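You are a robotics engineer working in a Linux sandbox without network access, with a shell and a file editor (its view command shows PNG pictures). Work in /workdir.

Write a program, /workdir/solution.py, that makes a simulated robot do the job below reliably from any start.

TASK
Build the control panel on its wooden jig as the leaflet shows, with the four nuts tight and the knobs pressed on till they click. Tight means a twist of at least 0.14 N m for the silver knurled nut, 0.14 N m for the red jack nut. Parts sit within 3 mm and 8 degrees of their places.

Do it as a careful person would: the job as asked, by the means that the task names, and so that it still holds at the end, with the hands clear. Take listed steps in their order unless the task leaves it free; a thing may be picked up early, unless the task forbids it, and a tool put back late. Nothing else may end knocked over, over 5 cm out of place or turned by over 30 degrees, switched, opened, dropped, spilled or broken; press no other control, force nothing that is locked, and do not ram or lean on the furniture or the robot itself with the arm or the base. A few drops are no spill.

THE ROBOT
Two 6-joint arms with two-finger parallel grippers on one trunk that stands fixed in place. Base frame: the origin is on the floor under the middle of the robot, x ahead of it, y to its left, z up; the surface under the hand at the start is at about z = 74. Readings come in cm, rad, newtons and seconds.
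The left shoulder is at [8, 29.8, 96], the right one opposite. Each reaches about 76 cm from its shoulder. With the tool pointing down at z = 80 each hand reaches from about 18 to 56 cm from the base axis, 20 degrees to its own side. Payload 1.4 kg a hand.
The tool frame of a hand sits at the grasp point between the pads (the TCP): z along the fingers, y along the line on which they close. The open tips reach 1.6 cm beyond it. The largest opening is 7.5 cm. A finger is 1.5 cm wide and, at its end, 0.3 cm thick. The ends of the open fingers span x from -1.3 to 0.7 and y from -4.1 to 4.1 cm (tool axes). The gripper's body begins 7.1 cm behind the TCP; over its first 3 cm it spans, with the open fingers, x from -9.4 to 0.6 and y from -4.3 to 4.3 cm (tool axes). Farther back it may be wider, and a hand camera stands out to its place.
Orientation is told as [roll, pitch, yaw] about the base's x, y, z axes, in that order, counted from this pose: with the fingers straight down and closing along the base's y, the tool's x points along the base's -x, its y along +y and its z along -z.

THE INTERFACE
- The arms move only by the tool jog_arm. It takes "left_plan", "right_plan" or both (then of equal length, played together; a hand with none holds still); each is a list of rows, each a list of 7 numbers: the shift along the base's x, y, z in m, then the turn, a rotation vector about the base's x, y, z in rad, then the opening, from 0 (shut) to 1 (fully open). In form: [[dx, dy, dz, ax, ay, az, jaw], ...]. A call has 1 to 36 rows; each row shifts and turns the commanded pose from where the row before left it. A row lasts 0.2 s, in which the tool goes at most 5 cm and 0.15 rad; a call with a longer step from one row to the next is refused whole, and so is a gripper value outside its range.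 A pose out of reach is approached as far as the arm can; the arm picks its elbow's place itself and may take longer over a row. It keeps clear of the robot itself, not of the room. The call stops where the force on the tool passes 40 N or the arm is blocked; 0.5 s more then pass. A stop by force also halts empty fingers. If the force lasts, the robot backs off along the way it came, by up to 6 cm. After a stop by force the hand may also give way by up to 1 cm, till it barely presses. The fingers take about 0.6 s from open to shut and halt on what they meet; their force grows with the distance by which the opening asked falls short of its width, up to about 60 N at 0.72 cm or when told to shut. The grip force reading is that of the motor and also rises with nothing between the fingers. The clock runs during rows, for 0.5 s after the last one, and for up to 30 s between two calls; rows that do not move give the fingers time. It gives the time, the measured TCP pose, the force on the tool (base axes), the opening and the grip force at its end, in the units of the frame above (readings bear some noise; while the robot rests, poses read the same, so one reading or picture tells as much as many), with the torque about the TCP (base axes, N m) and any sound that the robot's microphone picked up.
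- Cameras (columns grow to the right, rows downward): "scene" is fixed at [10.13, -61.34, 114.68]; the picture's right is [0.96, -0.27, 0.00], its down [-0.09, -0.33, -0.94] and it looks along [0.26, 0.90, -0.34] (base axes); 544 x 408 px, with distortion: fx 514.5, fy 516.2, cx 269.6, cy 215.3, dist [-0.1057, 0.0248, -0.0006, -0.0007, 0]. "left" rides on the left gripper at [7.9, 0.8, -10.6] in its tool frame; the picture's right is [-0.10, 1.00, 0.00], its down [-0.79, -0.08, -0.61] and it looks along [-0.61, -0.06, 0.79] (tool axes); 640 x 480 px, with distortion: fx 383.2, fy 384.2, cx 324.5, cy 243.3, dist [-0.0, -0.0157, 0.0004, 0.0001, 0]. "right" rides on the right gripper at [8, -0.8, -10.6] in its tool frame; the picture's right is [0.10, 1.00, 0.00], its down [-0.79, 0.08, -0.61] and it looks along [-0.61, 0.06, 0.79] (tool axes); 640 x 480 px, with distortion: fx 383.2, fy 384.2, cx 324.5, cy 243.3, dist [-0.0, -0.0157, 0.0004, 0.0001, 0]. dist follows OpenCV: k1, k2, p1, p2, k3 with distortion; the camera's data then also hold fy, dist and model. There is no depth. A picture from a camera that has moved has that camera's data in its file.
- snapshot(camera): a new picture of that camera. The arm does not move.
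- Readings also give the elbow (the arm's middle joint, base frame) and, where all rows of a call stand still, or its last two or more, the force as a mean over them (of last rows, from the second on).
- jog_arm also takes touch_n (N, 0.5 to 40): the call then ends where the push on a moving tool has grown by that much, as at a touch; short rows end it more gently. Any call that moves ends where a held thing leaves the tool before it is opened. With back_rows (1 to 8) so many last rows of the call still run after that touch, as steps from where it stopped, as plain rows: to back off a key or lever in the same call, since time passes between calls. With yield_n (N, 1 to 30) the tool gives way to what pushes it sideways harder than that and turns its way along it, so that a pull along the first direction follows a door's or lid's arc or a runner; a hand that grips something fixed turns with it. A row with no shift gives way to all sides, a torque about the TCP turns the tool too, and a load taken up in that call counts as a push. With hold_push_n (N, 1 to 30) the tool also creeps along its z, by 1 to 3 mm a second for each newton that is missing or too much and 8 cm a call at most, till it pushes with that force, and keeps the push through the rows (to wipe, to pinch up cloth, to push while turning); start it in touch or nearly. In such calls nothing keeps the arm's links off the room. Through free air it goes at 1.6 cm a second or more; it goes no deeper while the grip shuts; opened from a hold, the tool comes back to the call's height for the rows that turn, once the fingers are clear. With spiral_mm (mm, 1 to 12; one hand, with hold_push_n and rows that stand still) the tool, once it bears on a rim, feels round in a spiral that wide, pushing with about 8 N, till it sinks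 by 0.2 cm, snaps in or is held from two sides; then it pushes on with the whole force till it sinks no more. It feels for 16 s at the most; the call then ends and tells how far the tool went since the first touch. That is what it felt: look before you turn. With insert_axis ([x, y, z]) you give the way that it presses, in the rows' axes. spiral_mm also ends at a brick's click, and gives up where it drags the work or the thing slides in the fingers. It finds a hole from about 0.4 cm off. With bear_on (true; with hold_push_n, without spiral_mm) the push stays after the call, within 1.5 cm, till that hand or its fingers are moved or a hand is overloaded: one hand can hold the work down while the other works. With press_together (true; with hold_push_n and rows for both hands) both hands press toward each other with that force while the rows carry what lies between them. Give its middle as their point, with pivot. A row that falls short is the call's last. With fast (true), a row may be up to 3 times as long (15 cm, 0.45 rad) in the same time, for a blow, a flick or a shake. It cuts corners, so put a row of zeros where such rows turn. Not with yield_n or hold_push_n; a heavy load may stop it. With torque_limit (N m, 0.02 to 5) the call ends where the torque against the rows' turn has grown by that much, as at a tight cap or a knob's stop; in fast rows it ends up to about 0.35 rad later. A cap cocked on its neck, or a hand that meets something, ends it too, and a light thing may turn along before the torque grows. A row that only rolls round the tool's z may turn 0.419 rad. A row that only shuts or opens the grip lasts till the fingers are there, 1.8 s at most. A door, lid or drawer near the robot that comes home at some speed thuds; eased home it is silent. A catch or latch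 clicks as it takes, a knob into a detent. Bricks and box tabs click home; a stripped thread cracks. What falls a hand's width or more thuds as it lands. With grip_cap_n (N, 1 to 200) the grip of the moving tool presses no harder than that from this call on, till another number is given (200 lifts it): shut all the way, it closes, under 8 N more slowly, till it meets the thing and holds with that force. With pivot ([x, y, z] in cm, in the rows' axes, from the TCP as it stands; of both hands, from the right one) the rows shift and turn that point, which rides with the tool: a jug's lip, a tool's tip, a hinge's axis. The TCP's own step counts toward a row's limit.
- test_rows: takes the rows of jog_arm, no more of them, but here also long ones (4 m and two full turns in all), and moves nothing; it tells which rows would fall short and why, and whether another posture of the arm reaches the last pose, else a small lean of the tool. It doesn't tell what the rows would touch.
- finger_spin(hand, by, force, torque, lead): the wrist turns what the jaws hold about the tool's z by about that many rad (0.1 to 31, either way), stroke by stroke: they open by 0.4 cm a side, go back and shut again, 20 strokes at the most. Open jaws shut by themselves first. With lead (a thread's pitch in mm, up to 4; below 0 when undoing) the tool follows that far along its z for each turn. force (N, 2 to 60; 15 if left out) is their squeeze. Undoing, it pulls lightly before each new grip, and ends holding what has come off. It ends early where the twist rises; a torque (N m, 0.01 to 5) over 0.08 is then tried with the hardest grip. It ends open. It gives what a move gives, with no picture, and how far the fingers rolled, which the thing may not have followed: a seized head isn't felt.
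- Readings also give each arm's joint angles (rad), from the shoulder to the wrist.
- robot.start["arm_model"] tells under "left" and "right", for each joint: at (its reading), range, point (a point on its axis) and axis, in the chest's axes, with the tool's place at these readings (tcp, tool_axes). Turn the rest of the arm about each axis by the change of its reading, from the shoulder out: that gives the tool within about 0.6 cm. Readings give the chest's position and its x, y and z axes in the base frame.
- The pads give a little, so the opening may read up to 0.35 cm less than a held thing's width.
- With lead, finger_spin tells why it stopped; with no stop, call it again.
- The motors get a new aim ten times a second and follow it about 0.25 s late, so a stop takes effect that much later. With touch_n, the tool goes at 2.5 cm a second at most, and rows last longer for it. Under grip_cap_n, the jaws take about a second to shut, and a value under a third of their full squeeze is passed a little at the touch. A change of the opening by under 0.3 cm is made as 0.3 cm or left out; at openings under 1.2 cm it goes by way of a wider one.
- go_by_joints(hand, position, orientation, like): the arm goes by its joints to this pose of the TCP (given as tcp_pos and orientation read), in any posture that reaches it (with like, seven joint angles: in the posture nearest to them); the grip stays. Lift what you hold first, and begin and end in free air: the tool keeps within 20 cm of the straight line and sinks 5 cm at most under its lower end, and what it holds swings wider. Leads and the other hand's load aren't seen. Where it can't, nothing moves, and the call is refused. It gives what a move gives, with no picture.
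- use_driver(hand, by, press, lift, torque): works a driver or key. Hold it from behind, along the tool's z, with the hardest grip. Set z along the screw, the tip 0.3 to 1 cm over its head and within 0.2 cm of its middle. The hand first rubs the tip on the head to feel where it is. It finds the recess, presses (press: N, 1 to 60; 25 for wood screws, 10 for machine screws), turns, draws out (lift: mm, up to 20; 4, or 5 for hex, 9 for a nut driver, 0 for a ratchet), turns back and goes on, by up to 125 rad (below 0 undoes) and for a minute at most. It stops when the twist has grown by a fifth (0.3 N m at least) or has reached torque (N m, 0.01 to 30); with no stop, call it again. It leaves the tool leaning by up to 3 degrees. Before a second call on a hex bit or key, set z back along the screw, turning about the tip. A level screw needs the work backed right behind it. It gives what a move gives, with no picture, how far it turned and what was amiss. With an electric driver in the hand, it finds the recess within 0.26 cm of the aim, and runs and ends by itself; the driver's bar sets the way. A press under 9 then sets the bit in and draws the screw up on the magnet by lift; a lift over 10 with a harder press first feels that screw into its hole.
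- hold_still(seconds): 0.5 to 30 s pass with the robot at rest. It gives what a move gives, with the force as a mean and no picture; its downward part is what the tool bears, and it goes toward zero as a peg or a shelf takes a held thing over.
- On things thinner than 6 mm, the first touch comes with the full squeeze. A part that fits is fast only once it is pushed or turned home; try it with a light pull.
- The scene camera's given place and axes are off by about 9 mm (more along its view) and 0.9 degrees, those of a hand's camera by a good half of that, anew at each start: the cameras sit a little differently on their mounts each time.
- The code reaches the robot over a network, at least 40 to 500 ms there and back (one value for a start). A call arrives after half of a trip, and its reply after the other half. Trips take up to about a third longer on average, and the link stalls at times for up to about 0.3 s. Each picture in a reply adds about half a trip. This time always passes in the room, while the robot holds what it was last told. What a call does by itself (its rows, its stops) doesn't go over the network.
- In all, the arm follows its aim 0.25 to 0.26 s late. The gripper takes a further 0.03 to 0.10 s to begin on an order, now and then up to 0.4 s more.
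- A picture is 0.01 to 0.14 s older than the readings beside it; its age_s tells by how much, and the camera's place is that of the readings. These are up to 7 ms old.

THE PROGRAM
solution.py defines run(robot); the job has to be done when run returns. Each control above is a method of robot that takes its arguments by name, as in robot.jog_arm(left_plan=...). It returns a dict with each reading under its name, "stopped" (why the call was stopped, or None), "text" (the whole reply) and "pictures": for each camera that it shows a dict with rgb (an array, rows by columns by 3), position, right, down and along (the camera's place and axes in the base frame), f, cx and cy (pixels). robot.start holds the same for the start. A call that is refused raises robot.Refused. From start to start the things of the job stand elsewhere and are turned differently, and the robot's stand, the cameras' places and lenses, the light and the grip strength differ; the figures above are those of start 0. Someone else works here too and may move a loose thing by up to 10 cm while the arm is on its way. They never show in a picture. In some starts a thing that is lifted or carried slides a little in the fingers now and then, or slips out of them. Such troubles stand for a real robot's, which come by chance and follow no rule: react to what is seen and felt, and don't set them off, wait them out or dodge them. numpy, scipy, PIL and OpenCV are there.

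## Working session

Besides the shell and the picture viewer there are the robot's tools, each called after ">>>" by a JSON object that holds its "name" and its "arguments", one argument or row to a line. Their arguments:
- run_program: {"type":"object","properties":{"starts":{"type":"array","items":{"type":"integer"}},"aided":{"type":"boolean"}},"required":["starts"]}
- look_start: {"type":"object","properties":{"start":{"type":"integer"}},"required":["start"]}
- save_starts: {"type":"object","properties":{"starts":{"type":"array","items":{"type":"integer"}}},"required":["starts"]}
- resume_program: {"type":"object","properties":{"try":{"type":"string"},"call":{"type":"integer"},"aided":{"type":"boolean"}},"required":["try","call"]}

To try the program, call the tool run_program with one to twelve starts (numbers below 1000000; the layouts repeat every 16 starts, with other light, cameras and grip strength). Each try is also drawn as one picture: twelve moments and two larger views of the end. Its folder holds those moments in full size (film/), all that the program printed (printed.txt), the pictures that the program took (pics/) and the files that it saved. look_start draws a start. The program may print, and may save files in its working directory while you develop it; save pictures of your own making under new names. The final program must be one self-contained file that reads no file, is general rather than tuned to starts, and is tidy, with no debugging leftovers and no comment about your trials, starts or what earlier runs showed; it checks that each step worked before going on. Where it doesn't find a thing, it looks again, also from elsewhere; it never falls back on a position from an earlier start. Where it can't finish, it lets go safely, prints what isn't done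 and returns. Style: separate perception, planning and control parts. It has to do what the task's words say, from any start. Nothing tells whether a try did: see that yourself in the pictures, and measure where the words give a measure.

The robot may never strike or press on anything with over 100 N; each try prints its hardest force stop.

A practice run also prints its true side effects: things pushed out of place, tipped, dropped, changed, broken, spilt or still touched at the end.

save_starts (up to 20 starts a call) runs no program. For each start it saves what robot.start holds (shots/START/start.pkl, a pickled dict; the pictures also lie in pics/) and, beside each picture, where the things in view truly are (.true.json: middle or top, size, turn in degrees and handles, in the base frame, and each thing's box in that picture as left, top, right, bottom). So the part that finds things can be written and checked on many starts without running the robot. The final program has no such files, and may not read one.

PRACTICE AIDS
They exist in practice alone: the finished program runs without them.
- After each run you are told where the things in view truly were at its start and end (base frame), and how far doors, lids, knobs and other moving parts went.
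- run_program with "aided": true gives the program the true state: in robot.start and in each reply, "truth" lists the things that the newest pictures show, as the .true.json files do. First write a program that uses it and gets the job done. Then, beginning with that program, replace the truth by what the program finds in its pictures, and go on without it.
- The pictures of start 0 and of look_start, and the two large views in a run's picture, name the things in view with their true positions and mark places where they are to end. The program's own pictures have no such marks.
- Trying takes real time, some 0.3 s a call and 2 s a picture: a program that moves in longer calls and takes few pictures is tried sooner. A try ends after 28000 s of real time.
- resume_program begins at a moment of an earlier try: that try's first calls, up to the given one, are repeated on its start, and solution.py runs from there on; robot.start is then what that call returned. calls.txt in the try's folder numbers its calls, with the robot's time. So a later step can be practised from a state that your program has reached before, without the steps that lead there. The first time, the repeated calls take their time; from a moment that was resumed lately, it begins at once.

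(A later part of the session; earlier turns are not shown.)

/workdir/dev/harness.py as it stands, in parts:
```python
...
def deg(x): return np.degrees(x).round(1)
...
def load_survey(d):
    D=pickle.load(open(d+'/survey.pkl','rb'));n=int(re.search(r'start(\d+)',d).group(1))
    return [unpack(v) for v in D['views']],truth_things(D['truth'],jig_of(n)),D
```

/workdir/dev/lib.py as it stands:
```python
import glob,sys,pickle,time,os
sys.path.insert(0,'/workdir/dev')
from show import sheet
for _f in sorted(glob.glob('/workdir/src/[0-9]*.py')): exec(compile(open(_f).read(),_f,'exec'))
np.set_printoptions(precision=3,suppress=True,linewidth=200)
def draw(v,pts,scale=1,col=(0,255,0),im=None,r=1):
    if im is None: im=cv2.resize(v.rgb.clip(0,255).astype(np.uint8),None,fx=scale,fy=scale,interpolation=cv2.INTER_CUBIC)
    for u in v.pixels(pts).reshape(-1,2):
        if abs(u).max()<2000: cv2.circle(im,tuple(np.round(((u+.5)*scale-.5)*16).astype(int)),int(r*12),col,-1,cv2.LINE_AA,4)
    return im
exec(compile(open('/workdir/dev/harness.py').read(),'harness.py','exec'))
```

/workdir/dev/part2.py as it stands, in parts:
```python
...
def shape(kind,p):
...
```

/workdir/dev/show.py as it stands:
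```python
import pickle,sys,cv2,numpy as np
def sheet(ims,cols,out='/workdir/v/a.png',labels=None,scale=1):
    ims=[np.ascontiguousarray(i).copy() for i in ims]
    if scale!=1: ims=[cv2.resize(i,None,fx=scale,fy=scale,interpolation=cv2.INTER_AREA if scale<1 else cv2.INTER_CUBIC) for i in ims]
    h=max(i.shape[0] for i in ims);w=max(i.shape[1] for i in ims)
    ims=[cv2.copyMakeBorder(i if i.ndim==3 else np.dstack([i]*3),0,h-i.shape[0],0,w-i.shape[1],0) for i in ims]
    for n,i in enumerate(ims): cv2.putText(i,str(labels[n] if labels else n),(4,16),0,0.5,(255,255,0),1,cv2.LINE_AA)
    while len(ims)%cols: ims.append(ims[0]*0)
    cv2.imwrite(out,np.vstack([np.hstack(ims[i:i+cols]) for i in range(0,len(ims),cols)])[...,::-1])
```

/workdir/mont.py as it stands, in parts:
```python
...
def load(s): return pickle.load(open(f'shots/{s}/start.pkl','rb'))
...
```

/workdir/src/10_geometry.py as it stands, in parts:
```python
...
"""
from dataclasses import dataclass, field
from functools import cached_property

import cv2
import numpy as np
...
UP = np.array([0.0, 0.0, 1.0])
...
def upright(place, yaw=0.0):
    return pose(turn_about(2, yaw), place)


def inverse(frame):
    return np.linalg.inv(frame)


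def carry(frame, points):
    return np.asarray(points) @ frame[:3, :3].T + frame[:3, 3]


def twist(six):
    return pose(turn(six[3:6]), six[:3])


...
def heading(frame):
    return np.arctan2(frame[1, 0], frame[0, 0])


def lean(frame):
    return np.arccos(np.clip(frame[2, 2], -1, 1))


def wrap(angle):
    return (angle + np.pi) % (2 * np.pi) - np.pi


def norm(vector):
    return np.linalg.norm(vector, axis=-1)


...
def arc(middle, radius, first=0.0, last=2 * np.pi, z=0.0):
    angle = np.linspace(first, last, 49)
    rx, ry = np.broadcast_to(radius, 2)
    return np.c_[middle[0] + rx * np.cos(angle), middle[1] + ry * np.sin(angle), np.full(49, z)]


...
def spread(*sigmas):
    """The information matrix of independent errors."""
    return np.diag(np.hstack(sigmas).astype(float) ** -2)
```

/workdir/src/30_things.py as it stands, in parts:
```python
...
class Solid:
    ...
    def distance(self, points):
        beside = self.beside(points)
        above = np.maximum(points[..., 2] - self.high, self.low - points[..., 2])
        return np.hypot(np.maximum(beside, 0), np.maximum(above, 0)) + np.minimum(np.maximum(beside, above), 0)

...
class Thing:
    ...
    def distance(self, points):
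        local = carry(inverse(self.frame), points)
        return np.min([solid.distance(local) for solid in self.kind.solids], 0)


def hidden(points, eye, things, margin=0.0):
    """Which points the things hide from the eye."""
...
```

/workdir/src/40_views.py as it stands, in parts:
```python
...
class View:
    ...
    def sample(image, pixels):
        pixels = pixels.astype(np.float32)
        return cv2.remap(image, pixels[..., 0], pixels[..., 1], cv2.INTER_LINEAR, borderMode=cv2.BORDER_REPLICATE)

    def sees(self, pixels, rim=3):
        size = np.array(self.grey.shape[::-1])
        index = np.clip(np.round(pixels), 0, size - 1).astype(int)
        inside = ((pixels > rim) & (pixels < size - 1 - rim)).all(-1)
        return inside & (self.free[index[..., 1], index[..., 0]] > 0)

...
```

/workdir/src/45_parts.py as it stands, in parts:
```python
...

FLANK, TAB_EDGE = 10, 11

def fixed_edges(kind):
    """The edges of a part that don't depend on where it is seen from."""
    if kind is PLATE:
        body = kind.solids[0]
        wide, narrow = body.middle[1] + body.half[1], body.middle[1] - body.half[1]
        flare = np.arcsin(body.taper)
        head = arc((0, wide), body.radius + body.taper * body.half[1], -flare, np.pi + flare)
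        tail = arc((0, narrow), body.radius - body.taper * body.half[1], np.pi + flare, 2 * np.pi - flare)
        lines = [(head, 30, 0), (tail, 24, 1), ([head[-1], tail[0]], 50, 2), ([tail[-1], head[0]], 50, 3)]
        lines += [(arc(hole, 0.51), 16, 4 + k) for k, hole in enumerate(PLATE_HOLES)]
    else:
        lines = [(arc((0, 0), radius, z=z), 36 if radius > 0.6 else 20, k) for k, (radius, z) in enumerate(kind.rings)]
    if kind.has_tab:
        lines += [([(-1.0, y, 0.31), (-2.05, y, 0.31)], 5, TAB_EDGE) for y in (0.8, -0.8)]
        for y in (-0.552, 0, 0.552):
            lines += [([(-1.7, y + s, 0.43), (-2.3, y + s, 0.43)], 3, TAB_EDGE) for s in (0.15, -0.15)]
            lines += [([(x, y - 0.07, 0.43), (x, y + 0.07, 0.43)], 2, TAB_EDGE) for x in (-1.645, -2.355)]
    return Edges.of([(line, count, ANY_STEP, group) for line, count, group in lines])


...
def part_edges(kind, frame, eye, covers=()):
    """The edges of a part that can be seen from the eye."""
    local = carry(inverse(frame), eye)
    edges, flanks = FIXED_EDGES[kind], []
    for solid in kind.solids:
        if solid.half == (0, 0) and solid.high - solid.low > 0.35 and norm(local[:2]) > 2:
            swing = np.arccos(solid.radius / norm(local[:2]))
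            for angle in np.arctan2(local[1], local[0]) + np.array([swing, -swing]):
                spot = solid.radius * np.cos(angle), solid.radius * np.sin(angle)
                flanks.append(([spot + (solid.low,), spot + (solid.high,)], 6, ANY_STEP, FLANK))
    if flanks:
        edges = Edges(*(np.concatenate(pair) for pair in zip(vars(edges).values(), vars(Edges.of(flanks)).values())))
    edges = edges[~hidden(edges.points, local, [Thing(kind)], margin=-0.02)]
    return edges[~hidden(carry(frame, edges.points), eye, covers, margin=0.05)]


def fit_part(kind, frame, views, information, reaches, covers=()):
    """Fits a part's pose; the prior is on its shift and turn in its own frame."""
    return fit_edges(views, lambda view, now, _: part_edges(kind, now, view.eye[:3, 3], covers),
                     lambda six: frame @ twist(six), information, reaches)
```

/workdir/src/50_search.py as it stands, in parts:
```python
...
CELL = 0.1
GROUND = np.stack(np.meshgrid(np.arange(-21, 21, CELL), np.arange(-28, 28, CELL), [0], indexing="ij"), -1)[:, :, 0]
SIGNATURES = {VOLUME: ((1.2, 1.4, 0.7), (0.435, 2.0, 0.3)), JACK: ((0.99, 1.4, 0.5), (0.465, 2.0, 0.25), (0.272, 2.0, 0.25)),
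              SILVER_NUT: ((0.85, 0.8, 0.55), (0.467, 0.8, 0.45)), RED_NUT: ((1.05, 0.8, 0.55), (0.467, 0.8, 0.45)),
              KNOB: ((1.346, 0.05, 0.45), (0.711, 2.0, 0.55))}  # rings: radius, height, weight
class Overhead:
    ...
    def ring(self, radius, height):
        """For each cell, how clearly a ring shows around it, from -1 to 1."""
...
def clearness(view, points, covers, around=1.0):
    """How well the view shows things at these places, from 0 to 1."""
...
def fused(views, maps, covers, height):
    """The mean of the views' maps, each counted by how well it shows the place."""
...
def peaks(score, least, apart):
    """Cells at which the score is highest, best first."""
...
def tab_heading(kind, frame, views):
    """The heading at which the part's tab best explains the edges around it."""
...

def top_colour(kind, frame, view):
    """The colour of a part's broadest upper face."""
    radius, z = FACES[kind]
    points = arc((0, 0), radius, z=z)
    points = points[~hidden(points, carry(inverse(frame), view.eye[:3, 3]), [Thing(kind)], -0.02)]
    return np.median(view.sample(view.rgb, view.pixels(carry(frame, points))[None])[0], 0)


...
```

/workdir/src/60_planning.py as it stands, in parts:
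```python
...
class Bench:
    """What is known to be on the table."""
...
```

```bash
cd /workdir; python - <<'E'
p='src/50_search.py';s=open(p).read()
a=s.index("def top_colour(")
s=s[:a]+'''def tint(kind, frame, view):
    """How much redder and how much bluer than the mat a part's broadest face is, as logarithms."""
    face = arc((0, 0), (kind.rings[1][0] + 0.46) / 2, z=kind.rings[1][1])
    face = face[~hidden(face, carry(inverse(frame), view.eye[:3, 3]), [Thing(kind)], -0.02)]
    mat = view.pixels(MAT)
    if view.sees(mat).sum() < 20 or not len(face):
        return np.zeros(2)
    colours = [np.median(view.sample(view.rgb, pixels[None])[0], 0) + 10
               for pixels in (view.pixels(carry(frame, face)), mat[view.sees(mat)])]
    red, green, blue = np.log(colours[0] / colours[1])
    return np.array([red - green, blue - red])


def clearest(views, points, covers, most):
    """The views that show these places best."""
    marks = np.array([clearness(view, points, covers).mean() for view in views])
    return [views[k] for k in np.argsort(-marks)[:most] if marks[k] > max(0.3 * marks.max(), 0.01)]


def measure_part(kind, place, views, covers, doubt=0.2):
    """Fits an upright part to each view. Gives its mean pose and the share of its edges that were found."""
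    frame = upright(place)
    if kind.has_tab:
        frame = upright(place, tab_heading(kind, frame, views))
    information = spread(doubt, doubt, 0.02, 0.003, 0.003, 0.08 if kind.has_tab else 0.001)
    fits = [fit_part(kind, frame, [view], information, (4, 3, 2), covers) for view in views]
    trust = [fit.share() ** 4 * (3 if view.on_jig else 1) + 1e-6 for fit, view in zip(fits, views)]
    values = np.average([fit.values for fit in fits], 0, trust) * [1, 1, 0, 0, 0, 1]
    return frame @ twist(values), np.mean([fit.share() for fit in fits])


def name_part(place, kinds, views, covers):
    """The part that stands at a place, if one does."""
    views = clearest(views, place[None] + [0, 0, 0.8], covers, 3)
    if not views:
        return None
    kind, frame, share = max(((kind, *measure_part(kind, place, views, covers)) for kind in kinds), key=lambda one: one[2])
    if share < 0.53:
        return None
    if kind is not KNOB:
        red, blue = np.mean([tint(kind, frame, view) for view in views], 0)
        if (kind is RED_NUT) != (red > 0.45):
            return None
        if kind is VOLUME and blue > -0.05:
            kind = TONE
    return Thing(kind, frame)


def measure_plate(frames, views, covers, reaches=(12, 7, 4, 3, 2)):
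    """The best fit of the plate, begun from each of these poses."""
    return max((fit_part(PLATE, frame, views, spread(0.5, 0.5, 0.5, 0.12, 0.2, 0.08), reaches, covers) for frame in frames),
               key=Fit.share)


def find_plate(holes, views, covers):
    """The plate, from a map of where its holes may be."""
    holes = cv2.dilate(holes.astype(np.float32), np.ones((3, 3), np.uint8))
    best, yaws = np.zeros(holes.shape), np.zeros(holes.shape)
    for yaw in np.radians(np.arange(-90, 90, 1.5)):
        offsets = carry(upright((0, 0, 0), yaw), PLATE_HOLES) / CELL
        row = sum(cv2.warpAffine(holes, np.array([[1, 0, -dy], [0, 1, -dx]]), holes.shape[::-1]) for dx, dy, _ in offsets) / 4
        yaws[row > best], best = yaw, np.maximum(row, best)
    for cell in islice(peaks(best, 0.2, 2.0), 4):
        place = GROUND[cell] + [0, 0, TABLE + 0.9]
        chosen = clearest(views, carry(upright(place, yaws[cell]), PLATE_HOLES), covers, 4)
        fit = measure_plate([upright(place, yaws[cell] + end) @ twist([0, 0, 0, 0, roll, 0])
                             for end in (0, np.pi) for roll in (0, 0.3, -0.3)], chosen, covers)
        if fit.share() > 0.45:
            return Thing(PLATE, fit.frame)
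    return None


def search_table(views, covers, with_plate):
    """The loose things that the views show."""
    maps = []
    for overhead in map(Overhead, views):
        maps.append([sum(weight * overhead.ring(radius, z) for radius, z, weight in rings) for rings in SIGNATURES.values()]
                    + [overhead.ring(0.51, z) for z in (0.2, 0.8, 1.4) if with_plate])
    scores = np.array(fused(views, maps, covers, 0.8))
    plate = find_plate(scores[len(SIGNATURES):].max(0), views, covers) if with_plate else None
    found, scores = [plate] if plate else [], scores[:len(SIGNATURES)]
    for cell in peaks(scores.max(0), 0.2, 1.3):
        place, own = GROUND[cell] + [0, 0, TABLE], scores[:, cell[0], cell[1]]
        if all(thing.distance(place[None] + [0, 0, 0.3])[0] > 0.5 for thing in found + covers):
            part = name_part(place, [kind for kind, one in zip(SIGNATURES, own) if one > 0.6 * own.max()], views, covers + found)
            found += [part] if part else []
    return found


'''
s=s.replace("SIGNATURES = {","MAT = np.array([(x, y, TABLE) for x in range(-16, 17) for y in range(-19, 20) if abs(x) > 5 or abs(y) > 11])\nSIGNATURES = {")
open(p,'w').write(s)
p='src/10_geometry.py';s=open(p).read()
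s=s.replace("from functools import cached_property\n","from functools import cached_property\nfrom itertools import islice\n")
open(p,'w').write(s)
E
cat > dev/d4.py <<'E'
from lib import *
fixed=Bench().fixed[:2];out={}
for d in sorted(glob.glob('/workdir/runs/01[347]*'))[int(sys.argv[1])::2]:
    if not os.path.exists(d+'/survey.pkl'): continue
    V,T,D=load_survey(d);t0=time.time();cov=fixed+[Thing(SHELF,D['stand'][0])]
    F=search_table(V,cov,True);msg=[];pickle.dump(F,open(d+'/found.pkl','wb'))
    for t in T:
        m=[f for f in F if norm(f.place[:2]-t.place[:2])<.7 and f.kind is t.kind]
        if not m: msg.append('MISS '+t.kind.name)
        elif t.kind is PLATE:
            f=m[0];tt=[x for x in D['truth'] if 'panel' in x['name']][0];six=Rotation.from_matrix(f.frame[:3,:3]).as_euler('ZXY',degrees=True)
            msg.append(f"plate err {(f.place-t.place).round(2)} yaw {deg(wrap(heading(f.frame)-heading(t.frame)))} pitch/roll {six[1:].round(1)} true tilt {tt['tilt']} share {measure_plate([f.frame],clearest(V,carry(f.frame,PLATE_HOLES),cov,4),cov,(2,)).share():.2f}")
    msg+=[f'EXTRA {f.kind.name}{f.place.round(1)}' for f in F if not any(norm(f.place[:2]-t.place[:2])<.7 and f.kind is t.kind for t in T)]
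    bl={k.name[0]:[round(float(np.mean([tint(k,f.frame,v)[1] for v in clearest(V,f.place[None],cov,3)])),2) for f in F if f.kind is k] for k in(VOLUME,TONE)}
    print(d[-11:],f'{time.time()-t0:.1f}s',*msg,*bl.values())
E
cd dev; (OMP_NUM_THREADS=1 python d4.py 0 > o0.txt 2>&1 &  OMP_NUM_THREADS=1 python d4.py 1 > o1.txt 2>&1; wait); cat o0.txt o1.txt
```

```text
013_start15 8.4s MISS tone potentiometer MISS plate [-0.22, -0.16] []
014_start11 7.4s plate err [ 0.02  0.04 -0.09] yaw -0.4 pitch/roll [-0.6  6.3] true tilt 9 share 0.97 MISS red nut MISS silver nut [-0.14, -0.26] [0.45]
/014_start2 7.0s plate err [ 0.01 -0.02 -0.06] yaw 0.0 pitch/roll [-0.  -0.7] true tilt 0 share 0.99 [-0.15, -0.12] [0.44]
/014_start4 7.1s plate err [ 0.01 -0.01 -0.08] yaw 0.1 pitch/roll [ 0.1 -0.6] true tilt 0 share 1.00 [-0.18, -0.3] [0.42]
/014_start6 8.3s plate err [ 0.02 -0.01 -0.06] yaw 0.1 pitch/roll [ 0.  -0.9] true tilt 0 share 1.00 [-0.22, -0.3] [0.75]
/014_start8 8.9s plate err [ 0.02 -0.04 -0.35] yaw 0.2 pitch/roll [  1.7 -19.1] true tilt 22 share 0.70 [-0.17, -0.16, -0.39] [0.55]
017_start10 8.3s plate err [ 0.02 -0.   -0.05] yaw -0.0 pitch/roll [-0.1 -0.8] true tilt 0 share 1.00 [-0.16, -0.28] [0.73]
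017_start14 8.2s plate err [ 0.02  0.04 -0.04] yaw 0.2 pitch/roll [-0.1 -1.2] true tilt 0 share 0.97 [-0.23, -0.11] [0.78]
017_start19 8.1s plate err [ 0.01  0.05 -0.13] yaw 0.2 pitch/roll [ 0.7 15.4] true tilt 18 share 0.95 [-0.18, -0.26] [0.66]
017_start31 7.9s plate err [-0.14  0.03 -0.03] yaw 0.9 pitch/roll [-4.8 -3.1] true tilt 7 share 0.87 [-0.22, -0.15] [0.82]
013_start13 6.6s plate err [ 0.05 -0.02 -0.08] yaw -0.0 pitch/roll [-0.  -1.4] true tilt 0 share 0.73 [-0.14, -0.26] [0.82]
014_start13 7.5s plate err [ 0.05 -0.02 -0.06] yaw -0.0 pitch/roll [-0.1 -0.9] true tilt 0 share 0.96 [-0.11, -0.26] [0.82]
/014_start3 7.3s plate err [ 0.01  0.05 -0.14] yaw 0.2 pitch/roll [ 0.7 15.3] true tilt 18 share 0.97 [-0.16, -0.25] [0.64]
/014_start5 7.2s plate err [ 0.01 -0.03 -0.1 ] yaw -0.6 pitch/roll [ 4.2 -3.5] true tilt 6 share 0.99 [-0.19, -0.2] [0.33]
/014_start7 7.3s plate err [ 0.    0.03 -0.03] yaw 0.4 pitch/roll [ 0.2 -1.8] true tilt 0 share 1.00 [-0.16, -0.28] [0.55]
/017_start0 8.6s plate err [ 0.02  0.03 -0.04] yaw 0.7 pitch/roll [ 0.7 21.6] true tilt 24 share 0.91 [-0.22, -0.08] [0.79]
017_start12 8.5s plate err [-0.01 -0.   -0.04] yaw -0.4 pitch/roll [ 0.  -0.4] true tilt 0 share 1.00 [-0.13, -0.16] [0.72]
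017_start17 8.6s MISS plate EXTRA plate[-11.1  -6.6  -1.4] [-0.21, -0.23] [0.38]
017_start27 7.8s plate err [ 0.02  0.07 -0.1 ] yaw -0.3 pitch/roll [-0.6  6.6] true tilt 9 share 0.94 MISS red nut [-0.17, -0.27] [0.5]
/017_start9 8.7s plate err [ 0.   -0.03 -0.06] yaw 0.3 pitch/roll [0.2 0.2] true tilt 0 share 0.98 [-0.2, -0.17] [0.44]
```

```bash
cd /workdir; python - <<'E'
p='src/50_search.py';s=open(p).read()
s=s.replace("blue > -0.05","blue > 0.12")
a=s.index("    for cell in islice(peaks(best");b=s.index("def search_table(")
s=s[:a]+'''    fits = []
    for cell in islice(peaks(best, 0.2, 2.0), 4):
        place = GROUND[cell] + [0, 0, TABLE + 0.9]
        chosen = clearest(views, carry(upright(place, yaws[cell]), PLATE_HOLES), covers, 4)
        fits.append(measure_plate([upright(place, yaws[cell] + end) @ twist([0, 0, 0, 0, roll, 0])
                                   for end in (0, np.pi) for roll in (0, 0.3, -0.3)], chosen, covers))
        if fits[-1].share() > 0.9:
            break
    fit = max(fits, key=Fit.share, default=None)
    return Thing(PLATE, fit.frame) if fit and fit.share() > 0.5 else None


'''+s[b:]
open(p,'w').write(s)
p='src/45_parts.py';s=open(p).read()
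s=s.replace('''    edges = edges[~hidden(edges.points, local, [Thing(kind)], margin=-0.02)]
''','''    if kind is PLATE:
        outward = np.cross(edges.directions, UP) * np.where(edges.groups < FIRST_HOLE, 1, -1)[:, None]
        side_shows = ((local - edges.points) * outward).sum(1) > 0
        edges = replace(edges, points=edges.points - np.outer(side_shows, UP) * PLATE_THICKNESS * SIDE[0])
    else:
        edges = edges[~hidden(edges.points, local, [Thing(kind)], margin=-0.02)]
''').replace("FLANK, TAB_EDGE = 10, 11","FIRST_HOLE, FLANK, TAB_EDGE = 4, 10, 11\nSIDE=[0]").replace("16, 4 + k)","16, FIRST_HOLE + k)")
open(p,'w').write(s)
p='src/10_geometry.py';s=open(p).read()
s=s.replace("import dataclass, field","import dataclass, field, replace")
open(p,'w').write(s)
E
cat > dev/d5.py <<'E'
from lib import *
fixed=Bench().fixed[:2]
for d in sorted(glob.glob('/workdir/runs/01[47]*')):
    if not os.path.exists(d+'/found.pkl'): continue
    V,T,D=load_survey(d);cov=fixed+[Thing(SHELF,D['stand'][0])];t=[t for t in T if t.kind is PLATE][0];f=[t for t in pickle.load(open(d+'/found.pkl','rb')) if t.kind is PLATE][0]
    if norm(f.place-t.place)>1: f=t
    tt=[x for x in D['truth'] if 'panel' in x['name']][0];o=[]
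    for s in(0,.5,1):
        SIDE[0]=s;r=measure_plate([f.frame],clearest(V,carry(f.frame,PLATE_HOLES),cov,4),cov,(4,3,2,2))
        o.append(f"dz {r.frame[2,3]-t.place[2]:5.2f} lean {deg(lean(r.frame)):4.1f} sh {r.share():.2f} |")
    print(d[-11:],f"{tt['tilt']:2d}",*o)
E
cd dev; python d5.py
```

```text
014_start11  9 dz -0.09 lean  6.3 sh 0.97 | dz -0.05 lean  7.8 sh 1.00 | dz -0.02 lean  9.1 sh 0.96 |
014_start13  0 dz -0.08 lean  1.1 sh 0.96 | dz -0.05 lean  0.9 sh 0.97 | dz -0.03 lean  0.8 sh 0.93 |
/014_start2  0 dz -0.06 lean  0.7 sh 0.99 | dz -0.04 lean  1.2 sh 0.99 | dz -0.02 lean  2.0 sh 0.92 |
/014_start3 18 dz -0.14 lean 15.3 sh 0.97 | dz -0.09 lean 16.9 sh 1.00 | dz -0.06 lean 18.3 sh 0.95 |
/014_start4  0 dz -0.08 lean  0.6 sh 1.00 | dz -0.06 lean  1.0 sh 0.98 | dz -0.05 lean  1.8 sh 0.93 |
/014_start5  6 dz -0.10 lean  5.5 sh 0.99 | dz -0.06 lean  6.3 sh 0.98 | dz -0.02 lean  7.4 sh 0.91 |
/014_start6  0 dz -0.06 lean  0.9 sh 1.00 | dz -0.03 lean  0.4 sh 1.00 | dz -0.01 lean  0.4 sh 0.96 |
/014_start7  0 dz -0.03 lean  1.8 sh 1.00 | dz  0.01 lean  0.6 sh 1.00 | dz  0.04 lean  0.8 sh 0.97 |
/014_start8 22 dz -0.27 lean 19.1 sh 0.70 | dz -0.23 lean 20.9 sh 0.69 | dz -0.25 lean 22.5 sh 0.66 |
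/017_start0 24 dz -0.04 lean 21.6 sh 0.91 | dz -0.01 lean 23.0 sh 0.94 | dz  0.03 lean 24.5 sh 0.89 |
017_start10  0 dz -0.05 lean  0.8 sh 1.00 | dz -0.01 lean  0.1 sh 1.00 | dz  0.02 lean  0.8 sh 0.98 |
017_start12  0 dz -0.05 lean  0.1 sh 1.00 | dz -0.02 lean  0.7 sh 0.99 | dz -0.01 lean  1.8 sh 0.95 |
017_start14  0 dz -0.04 lean  1.2 sh 0.97 | dz -0.02 lean  1.1 sh 0.99 | dz  0.01 lean  1.0 sh 0.95 |
017_start17  0 dz -0.05 lean  0.0 sh 0.99 | dz -0.02 lean  0.7 sh 0.99 | dz -0.01 lean  1.7 sh 0.94 |
017_start19 18 dz -0.13 lean 15.4 sh 0.95 | dz -0.08 lean 16.9 sh 0.99 | dz -0.05 lean 18.4 sh 0.96 |
017_start27  9 dz -0.10 lean  6.6 sh 0.94 | dz -0.06 lean  7.9 sh 0.97 | dz -0.04 lean  9.2 sh 0.92 |
017_start31  7 dz -0.03 lean  5.7 sh 0.87 | dz  0.02 lean  6.8 sh 0.93 | dz  0.04 lean  7.9 sh 0.89 |
/017_start9  0 dz -0.06 lean  0.3 sh 0.98 | dz -0.01 lean  0.2 sh 0.97 | dz  0.02 lean  0.3 sh 0.91 |
```

```bash
cd /workdir; ls; ls src dev runs; wc -l src/*.py dev/*.py; cat src/10_geometry.py src/20_arm_model.py
```

```text
bev0.py
crop.py
dev
kin0.py
kin1.py
mm.py
mont.py
pics
runs
sh.py
shots
solution.py
src
start0
tr.py
v
dev:
__pycache__
base0.py
ck_a.pkl
ck_b.pkl
ck_c.pkl
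ck_d.pkl
ck_e.pkl
core1.py
d1.py
d2.py
d3.py
d3b.py
d4.py
d5.py
exp.py
fake.py
fing1.py
fing2.py
fits.pkl
g1.py
g2.py
harness.py
jig1.py
jig2.py
jig3.py
kin2.py
kin3.py
lib.py
o0.txt
o1.txt
ortho.png
part1.py
part2.py
plate1.py
r1.py
rows.pkl
s1.py
s2.py
s3.py
s4.py
s5.py
show.py
t1.py
t2.py
t3.py
t4.py
t5.py

runs:
002_start1
003_start1
004_start1
004_start14
004_start7
005_start1
006_start1
006_start20
006_start39
007_start1
008_start1
009_start1
010_start1
011_start1
012_start1
013_start0
013_start13
013_start15
014_start0
014_start11
014_start13
014_start2
014_start3
014_start4
014_start5
014_start6
014_start7
014_start8
015_start15
016_start15
017_start0
017_start10
017_start12
017_start14
017_start17
017_start19
017_start27
017_start31
017_start9

src:
10_geometry.py
20_arm_model.py
30_things.py
40_views.py
45_parts.py
50_search.py
60_planning.py
70_arm.py
80_skills.py
   141 src/10_geometry.py
   135 src/20_arm_model.py
   114 src/30_things.py
   282 src/40_views.py
    59 src/45_parts.py
   174 src/50_search.py
   121 src/60_planning.py
   128 src/70_arm.py
    98 src/80_skills.py
    68 dev/base0.py
    68 dev/core1.py
    14 dev/d1.py
    19 dev/d2.py
    15 dev/d3.py
     7 dev/d3b.py
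    15 dev/d4.py
    11 dev/d5.py
    71 dev/exp.py
    22 dev/fake.py
    30 dev/fing1.py
    63 dev/fing2.py
    12 dev/g1.py
    24 dev/g2.py
    53 dev/harness.py
    80 dev/jig1.py
    39 dev/jig2.py
    31 dev/jig3.py
    31 dev/kin2.py
    36 dev/kin3.py
    11 dev/lib.py
    36 dev/part1.py
    84 dev/part2.py
    31 dev/plate1.py
    12 dev/r1.py
     9 dev/s1.py
     5 dev/s2.py
    16 dev/s3.py
    12 dev/s4.py
    16 dev/s5.py
     9 dev/show.py
    17 dev/t1.py
    21 dev/t2.py
    12 dev/t3.py
    12 dev/t4.py
    13 dev/t5.py
  2277 total
"""Builds the guitar control panel on its jig: parts, plate, nuts, knobs.

Lengths are in cm and angles in rad. All places are told in the jig's frame: the origin is the
middle of the jig's top, x points away from the robot, y to its left and z up. Each arm is
calibrated against the jig from its own camera, so readings are never trusted on their own.
"""
from dataclasses import dataclass, field, replace
from functools import cached_property
from itertools import islice

import cv2
import numpy as np
from scipy.spatial.transform import Rotation

# ======================================================================================
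# Geometry
# ======================================================================================

UP = np.array([0.0, 0.0, 1.0])


def turn(vector):
    return cv2.Rodrigues(np.asarray(vector, float))[0]


def turn_about(axis, angle):
    """Rotations about the x, y or z axis (0, 1, 2) for an array of angles."""
    angle = np.asarray(angle, float)
    a, b = (axis + 1) % 3, (axis + 2) % 3
    out = np.zeros(angle.shape + (3, 3))
    out[..., axis, axis] = 1
    out[..., a, a] = out[..., b, b] = np.cos(angle)
    out[..., b, a] = np.sin(angle)
    out[..., a, b] = -np.sin(angle)
    return out


def pose(rotation=np.eye(3), place=(0, 0, 0)):
    rotation, place = np.asarray(rotation, float), np.asarray(place, float)
    out = np.zeros(np.broadcast_shapes(rotation.shape[:-2], place.shape[:-1]) + (4, 4))
    out[..., :3, :3], out[..., :3, 3], out[..., 3, 3] = rotation, place, 1
    return out


def shift(x=0.0, y=0.0, z=0.0):
    return pose(place=(x, y, z))


def upright(place, yaw=0.0):
    return pose(turn_about(2, yaw), place)


def inverse(frame):
    return np.linalg.inv(frame)


def carry(frame, points):
    return np.asarray(points) @ frame[:3, :3].T + frame[:3, 3]


def twist(six):
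    return pose(turn(six[3:6]), six[:3])


def untwist(frame):
    return np.concatenate([frame[..., :3, 3], Rotation.from_matrix(frame[..., :3, :3]).as_rotvec()], -1)


def heading(frame):
    return np.arctan2(frame[1, 0], frame[0, 0])


def lean(frame):
    return np.arccos(np.clip(frame[2, 2], -1, 1))


def wrap(angle):
    return (angle + np.pi) % (2 * np.pi) - np.pi


def norm(vector):
    return np.linalg.norm(vector, axis=-1)


def unit(vector):
    return vector / np.maximum(norm(vector), 1e-9)[..., None]


def hand_turn(yaw, tilt=0.0):
    """The tool pointing down, turned by yaw, its fingers tilted away from the camera's side."""
    return turn_about(2, yaw) @ turn_about(1, np.pi - np.asarray(tilt))


def blend(start, end, count):
    """Poses along the straight way from start (left out) to end."""
    part = np.arange(1, count + 1)[:, None] / count
    swing = Rotation.from_matrix(end[:3, :3] @ start[:3, :3].T).as_rotvec()
    return pose(Rotation.from_rotvec(part * swing).as_matrix() @ start[:3, :3],
                start[:3, 3] + part * (end[:3, 3] - start[:3, 3]))


def arc(middle, radius, first=0.0, last=2 * np.pi, z=0.0):
    angle = np.linspace(first, last, 49)
    rx, ry = np.broadcast_to(radius, 2)
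    return np.c_[middle[0] + rx * np.cos(angle), middle[1] + ry * np.sin(angle), np.full(49, z)]


def along(corners, count):
    """Evenly spread points on a polyline, and its directions there."""
    corners = np.array(corners, float)
    corners = np.pad(corners, ((0, 0), (0, 3 - corners.shape[1])))
    run = np.r_[0, np.cumsum(norm(np.diff(corners, axis=0)))]
    where = (np.arange(count) + 0.5) / count * run[-1]

    def at(way):
        return np.stack([np.interp(way, run, column) for column in corners.T], -1)

    return at(where), unit(at(where + 0.01) - at(where - 0.01))


def least_squares(misfit, guess, mean, information, weights=None, outlier=None, rounds=2):
    """Gauss-Newton with a Gaussian prior; misfits beyond `outlier` lose their weight."""
    values = np.array(guess, float)
    for _ in range(rounds):
        now = misfit(values)
        slope = np.stack([(misfit(values + step) - now) / 1e-5 for step in 1e-5 * np.eye(len(values))], 1)
        base = np.ones(len(now)) if weights is None else weights
        change = np.zeros(len(values))
        for _ in range(4 if outlier else 1):
            weight = base / (1 + ((now + slope @ change) / outlier) ** 2) ** 2 if outlier else base
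            total = slope.T @ (slope * weight[:, None]) + information
            change = -np.linalg.solve(total, slope.T @ (weight * now) + information @ (values - mean))
        values = values + change
    return values, total


def spread(*sigmas):
    """The information matrix of independent errors."""
    return np.diag(np.hstack(sigmas).astype(float) ** -2)


# ======================================================================================
# The arm's model
# ======================================================================================

JOINTS = [0, 1, 3, 4, 5, 6]
JOINT_LOW = np.array([-2.583, -1.536, 0.035, -1.536, 0.035, -2.059])
JOINT_HIGH = np.array([3.019, 2.059, 3.054, 1.536, 3.107, 2.059])
UPPER_ARM, FOREARM, FOREARM_KINK, WRIST_LINK = 26.4, 25.224, 0.2402, 7.4
HUB_TO_TCP = np.array([4.4, 0.0, 16.63])
FULL_OPENING = 7.5
TIP = 1.6
FINGER_FRONT = 0.6
FINGER_BACK = [(-0.516, 1.6), (-1.753, 0.236), (-2.889, -1.5), (-4.286, -3.5), (-6.6, -7.1)]  # x, z
FINGER_THICKNESS = [(0.265, 1.6), (0.743, -1.108), (1.192, -2.2), (1.731, -3.5), (3.4, -7.1)]  # y, z


def finger_section(z):
    """How far the finger reaches back (x) and how thick it is, at a z of the tool."""
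    back, thick = np.array(FINGER_BACK)[::-1], np.array(FINGER_THICKNESS)[::-1]
    return np.interp(z, back[:, 1], back[:, 0]), np.interp(z, thick[:, 1], thick[:, 0])


class Linkage:
    """Closed-form kinematics of one arm in the robot's base frame."""

    def __init__(self, side, chest):
        self.sense = -1 if side == "left" else 1
        self.root = np.array(chest) + [6, -30 * self.sense, 0]
        swing = (-0.4958, -0.5472, 1.6008) if side == "left" else (-0.5332, -0.4831, 1.4148)
        self.mount = pose(turn(swing), (7.95, -0.78 * self.sense, -10.63 if side == "left" else -10.77))

    def forward(self, q, stretch=(0, 0)):
        """The tool's pose, and the places of shoulder, elbow, wrist and hub."""
        pitch = np.cumsum(q[..., 1:4], -1) - [0, FOREARM_KINK, 0]
        links = np.array([UPPER_ARM + stretch[0], FOREARM + stretch[1], WRIST_LINK])
        steps = np.stack([links * np.sin(pitch), 0 * pitch, links * np.cos(pitch)], -1)
        steps = np.concatenate([np.broadcast_to([2.0, 0, 0], steps[..., :1, :].shape), steps], -2)
        slew = turn_about(2, self.sense * q[..., 0])
        places = self.root + np.cumsum(steps, -2) @ np.swapaxes(slew, -1, -2)
        axes = (slew @ turn_about(1, pitch[..., 2]) @ turn_about(0, self.sense * (q[..., 4] - np.pi / 2))
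                @ turn_about(2, self.sense * q[..., 5]))
        return pose(axes, places[..., 3, :] + axes @ HUB_TO_TCP), places

    def backward(self, tool, stretch=(0, 0), least_bend=0.0):
        """Joint angles for tool poses; out of reach, the elbow keeps its least bend."""
        hub = tool[..., :3, 3] - tool[..., :3, :3] @ HUB_TO_TCP - self.root
        slew = np.arctan2(hub[..., 1], hub[..., 0])
        axes = turn_about(2, -slew) @ tool[..., :3, :3]
        pitch = np.arctan2(axes[..., 0, 2], axes[..., 2, 2]) % (2 * np.pi)
        out = np.hypot(hub[..., 0], hub[..., 1]) - 2 - WRIST_LINK * np.sin(pitch)
        high = hub[..., 2] - WRIST_LINK * np.cos(pitch)
        upper, fore = UPPER_ARM + stretch[0], FOREARM + stretch[1]
        bend = np.arccos(np.clip((out ** 2 + high ** 2 - upper ** 2 - fore ** 2) / (2 * upper * fore), -1, 1))
        bend = np.maximum(bend, least_bend)
        shoulder = np.arctan2(out, high) - np.arctan2(fore * np.sin(bend), upper + fore * np.cos(bend))
        elbow = bend + FOREARM_KINK
        return np.stack([self.sense * slew, shoulder, elbow, pitch - shoulder - elbow,
                         np.pi / 2 - self.sense * np.arcsin(np.clip(axes[..., 1, 2], -1, 1)),
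                         self.sense * np.arctan2(axes[..., 1, 0], axes[..., 1, 1])], -1)

    def levers(self, q):
        """Roughly how hard the arm's weight pulls on the four joints that bear it."""
        tool, places = self.forward(q * [0, 1, 1, 1, 1, 1])
        hand = tool[..., :3, 3] + tool[..., :3, :3] @ [-3.0, 0, -10]
        return np.stack([places[..., 2, 0] - 40, places[..., 2, 0] - places[..., 1, 0] - 20,
                         hand[..., 0] - places[..., 2, 0], hand[..., 1] - places[..., 3, 1]], -1) / 20


class Calibration:
    """Where one arm truly is over the jig, learnt from its camera's sightings of the jig."""

    STAND, OFFSET, MOUNT, SAG, STRETCH, PLAY = (slice(0, 6), slice(6, 12), slice(12, 18),
                                                slice(18, 22), slice(22, 24), slice(24, 27))
    LOOSE_JOINTS = [0, 4, 5]

    def __init__(self, linkage):
        self.linkage = linkage
        self.mean = np.zeros(27)
        self.mean[:3] = 40, 0, 76.5
        self.information = spread(30, 30, 0.5, 0.015, 0.015, 0.2, 0.015, 0.02, 0.02, 0.07, 0.07, 0.07,
                                  [0.4] * 3, [0.006] * 3, [0.006] * 4, [0.25] * 2, [0.0015] * 3)
        self.values = self.mean.copy()
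        self.sightings = []

    @property
    def stand(self):
        """The robot's base frame."""
        return inverse(twist(self.values[self.STAND]))

    @property
    def mount(self):
        return twist(self.values[self.MOUNT]) @ self.linkage.mount

    def set_mount(self, values, information):
        self.mean[self.MOUNT] = self.values[self.MOUNT] = values
        self.information[self.MOUNT, self.MOUNT] = information

    def errors(self, q, play, values):
        error = np.broadcast_to(values[self.OFFSET], q.shape).copy()
        error[..., 1:5] += values[self.SAG] * self.linkage.levers(q)
        error[..., self.LOOSE_JOINTS] += values[self.PLAY] * play
        return error

    def forward(self, q, play=0.0, values=None):
        values = self.values if values is None else values
        tool, places = self.linkage.forward(q + self.errors(q, play, values), values[self.STRETCH])
        stand = inverse(twist(values[self.STAND]))
        return stand @ tool, carry(stand, places)

    def backward(self, tool, play=0.0):
        true = self.linkage.backward(twist(self.values[self.STAND]) @ tool, self.values[self.STRETCH], 0.2)
        return true - self.errors(true - self.values[self.OFFSET], play, self.values)

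    def slack(self, q):
        """How far joint readings are from the nearest limit, the stretched elbow included."""
        room = np.minimum(q - JOINT_LOW, JOINT_HIGH - q).min(-1)
        straight = FOREARM_KINK + max(0.0, -self.values[self.OFFSET][2])
        return np.minimum(room, (q[..., 2] - straight - 0.3) / 2)

    def learn(self, q, play, eye, covariance):
        """Takes in a camera pose over the jig; the covariance is that of the tool's pose."""
        steadiness = np.diag(np.r_[[0.03] * 3, [0.0012] * 3] ** 2)
        self.sightings.append((q, play, eye, np.linalg.inv(np.linalg.cholesky(covariance + steadiness))))
        q, play, eyes, whiten = (np.array(column) for column in zip(*self.sightings[-80:]))

        def misfit(values):
            seen = eyes @ inverse(twist(values[self.MOUNT]) @ self.linkage.mount)
            gap = untwist(inverse(self.forward(q, play, values)[0]) @ seen)
            return (whiten @ gap[..., None]).ravel()

        first = len(q) < 8
        self.values, _ = least_squares(misfit, self.values, self.mean, self.information,
                                       outlier=None if first else 6.0, rounds=4 if first else 1)
```

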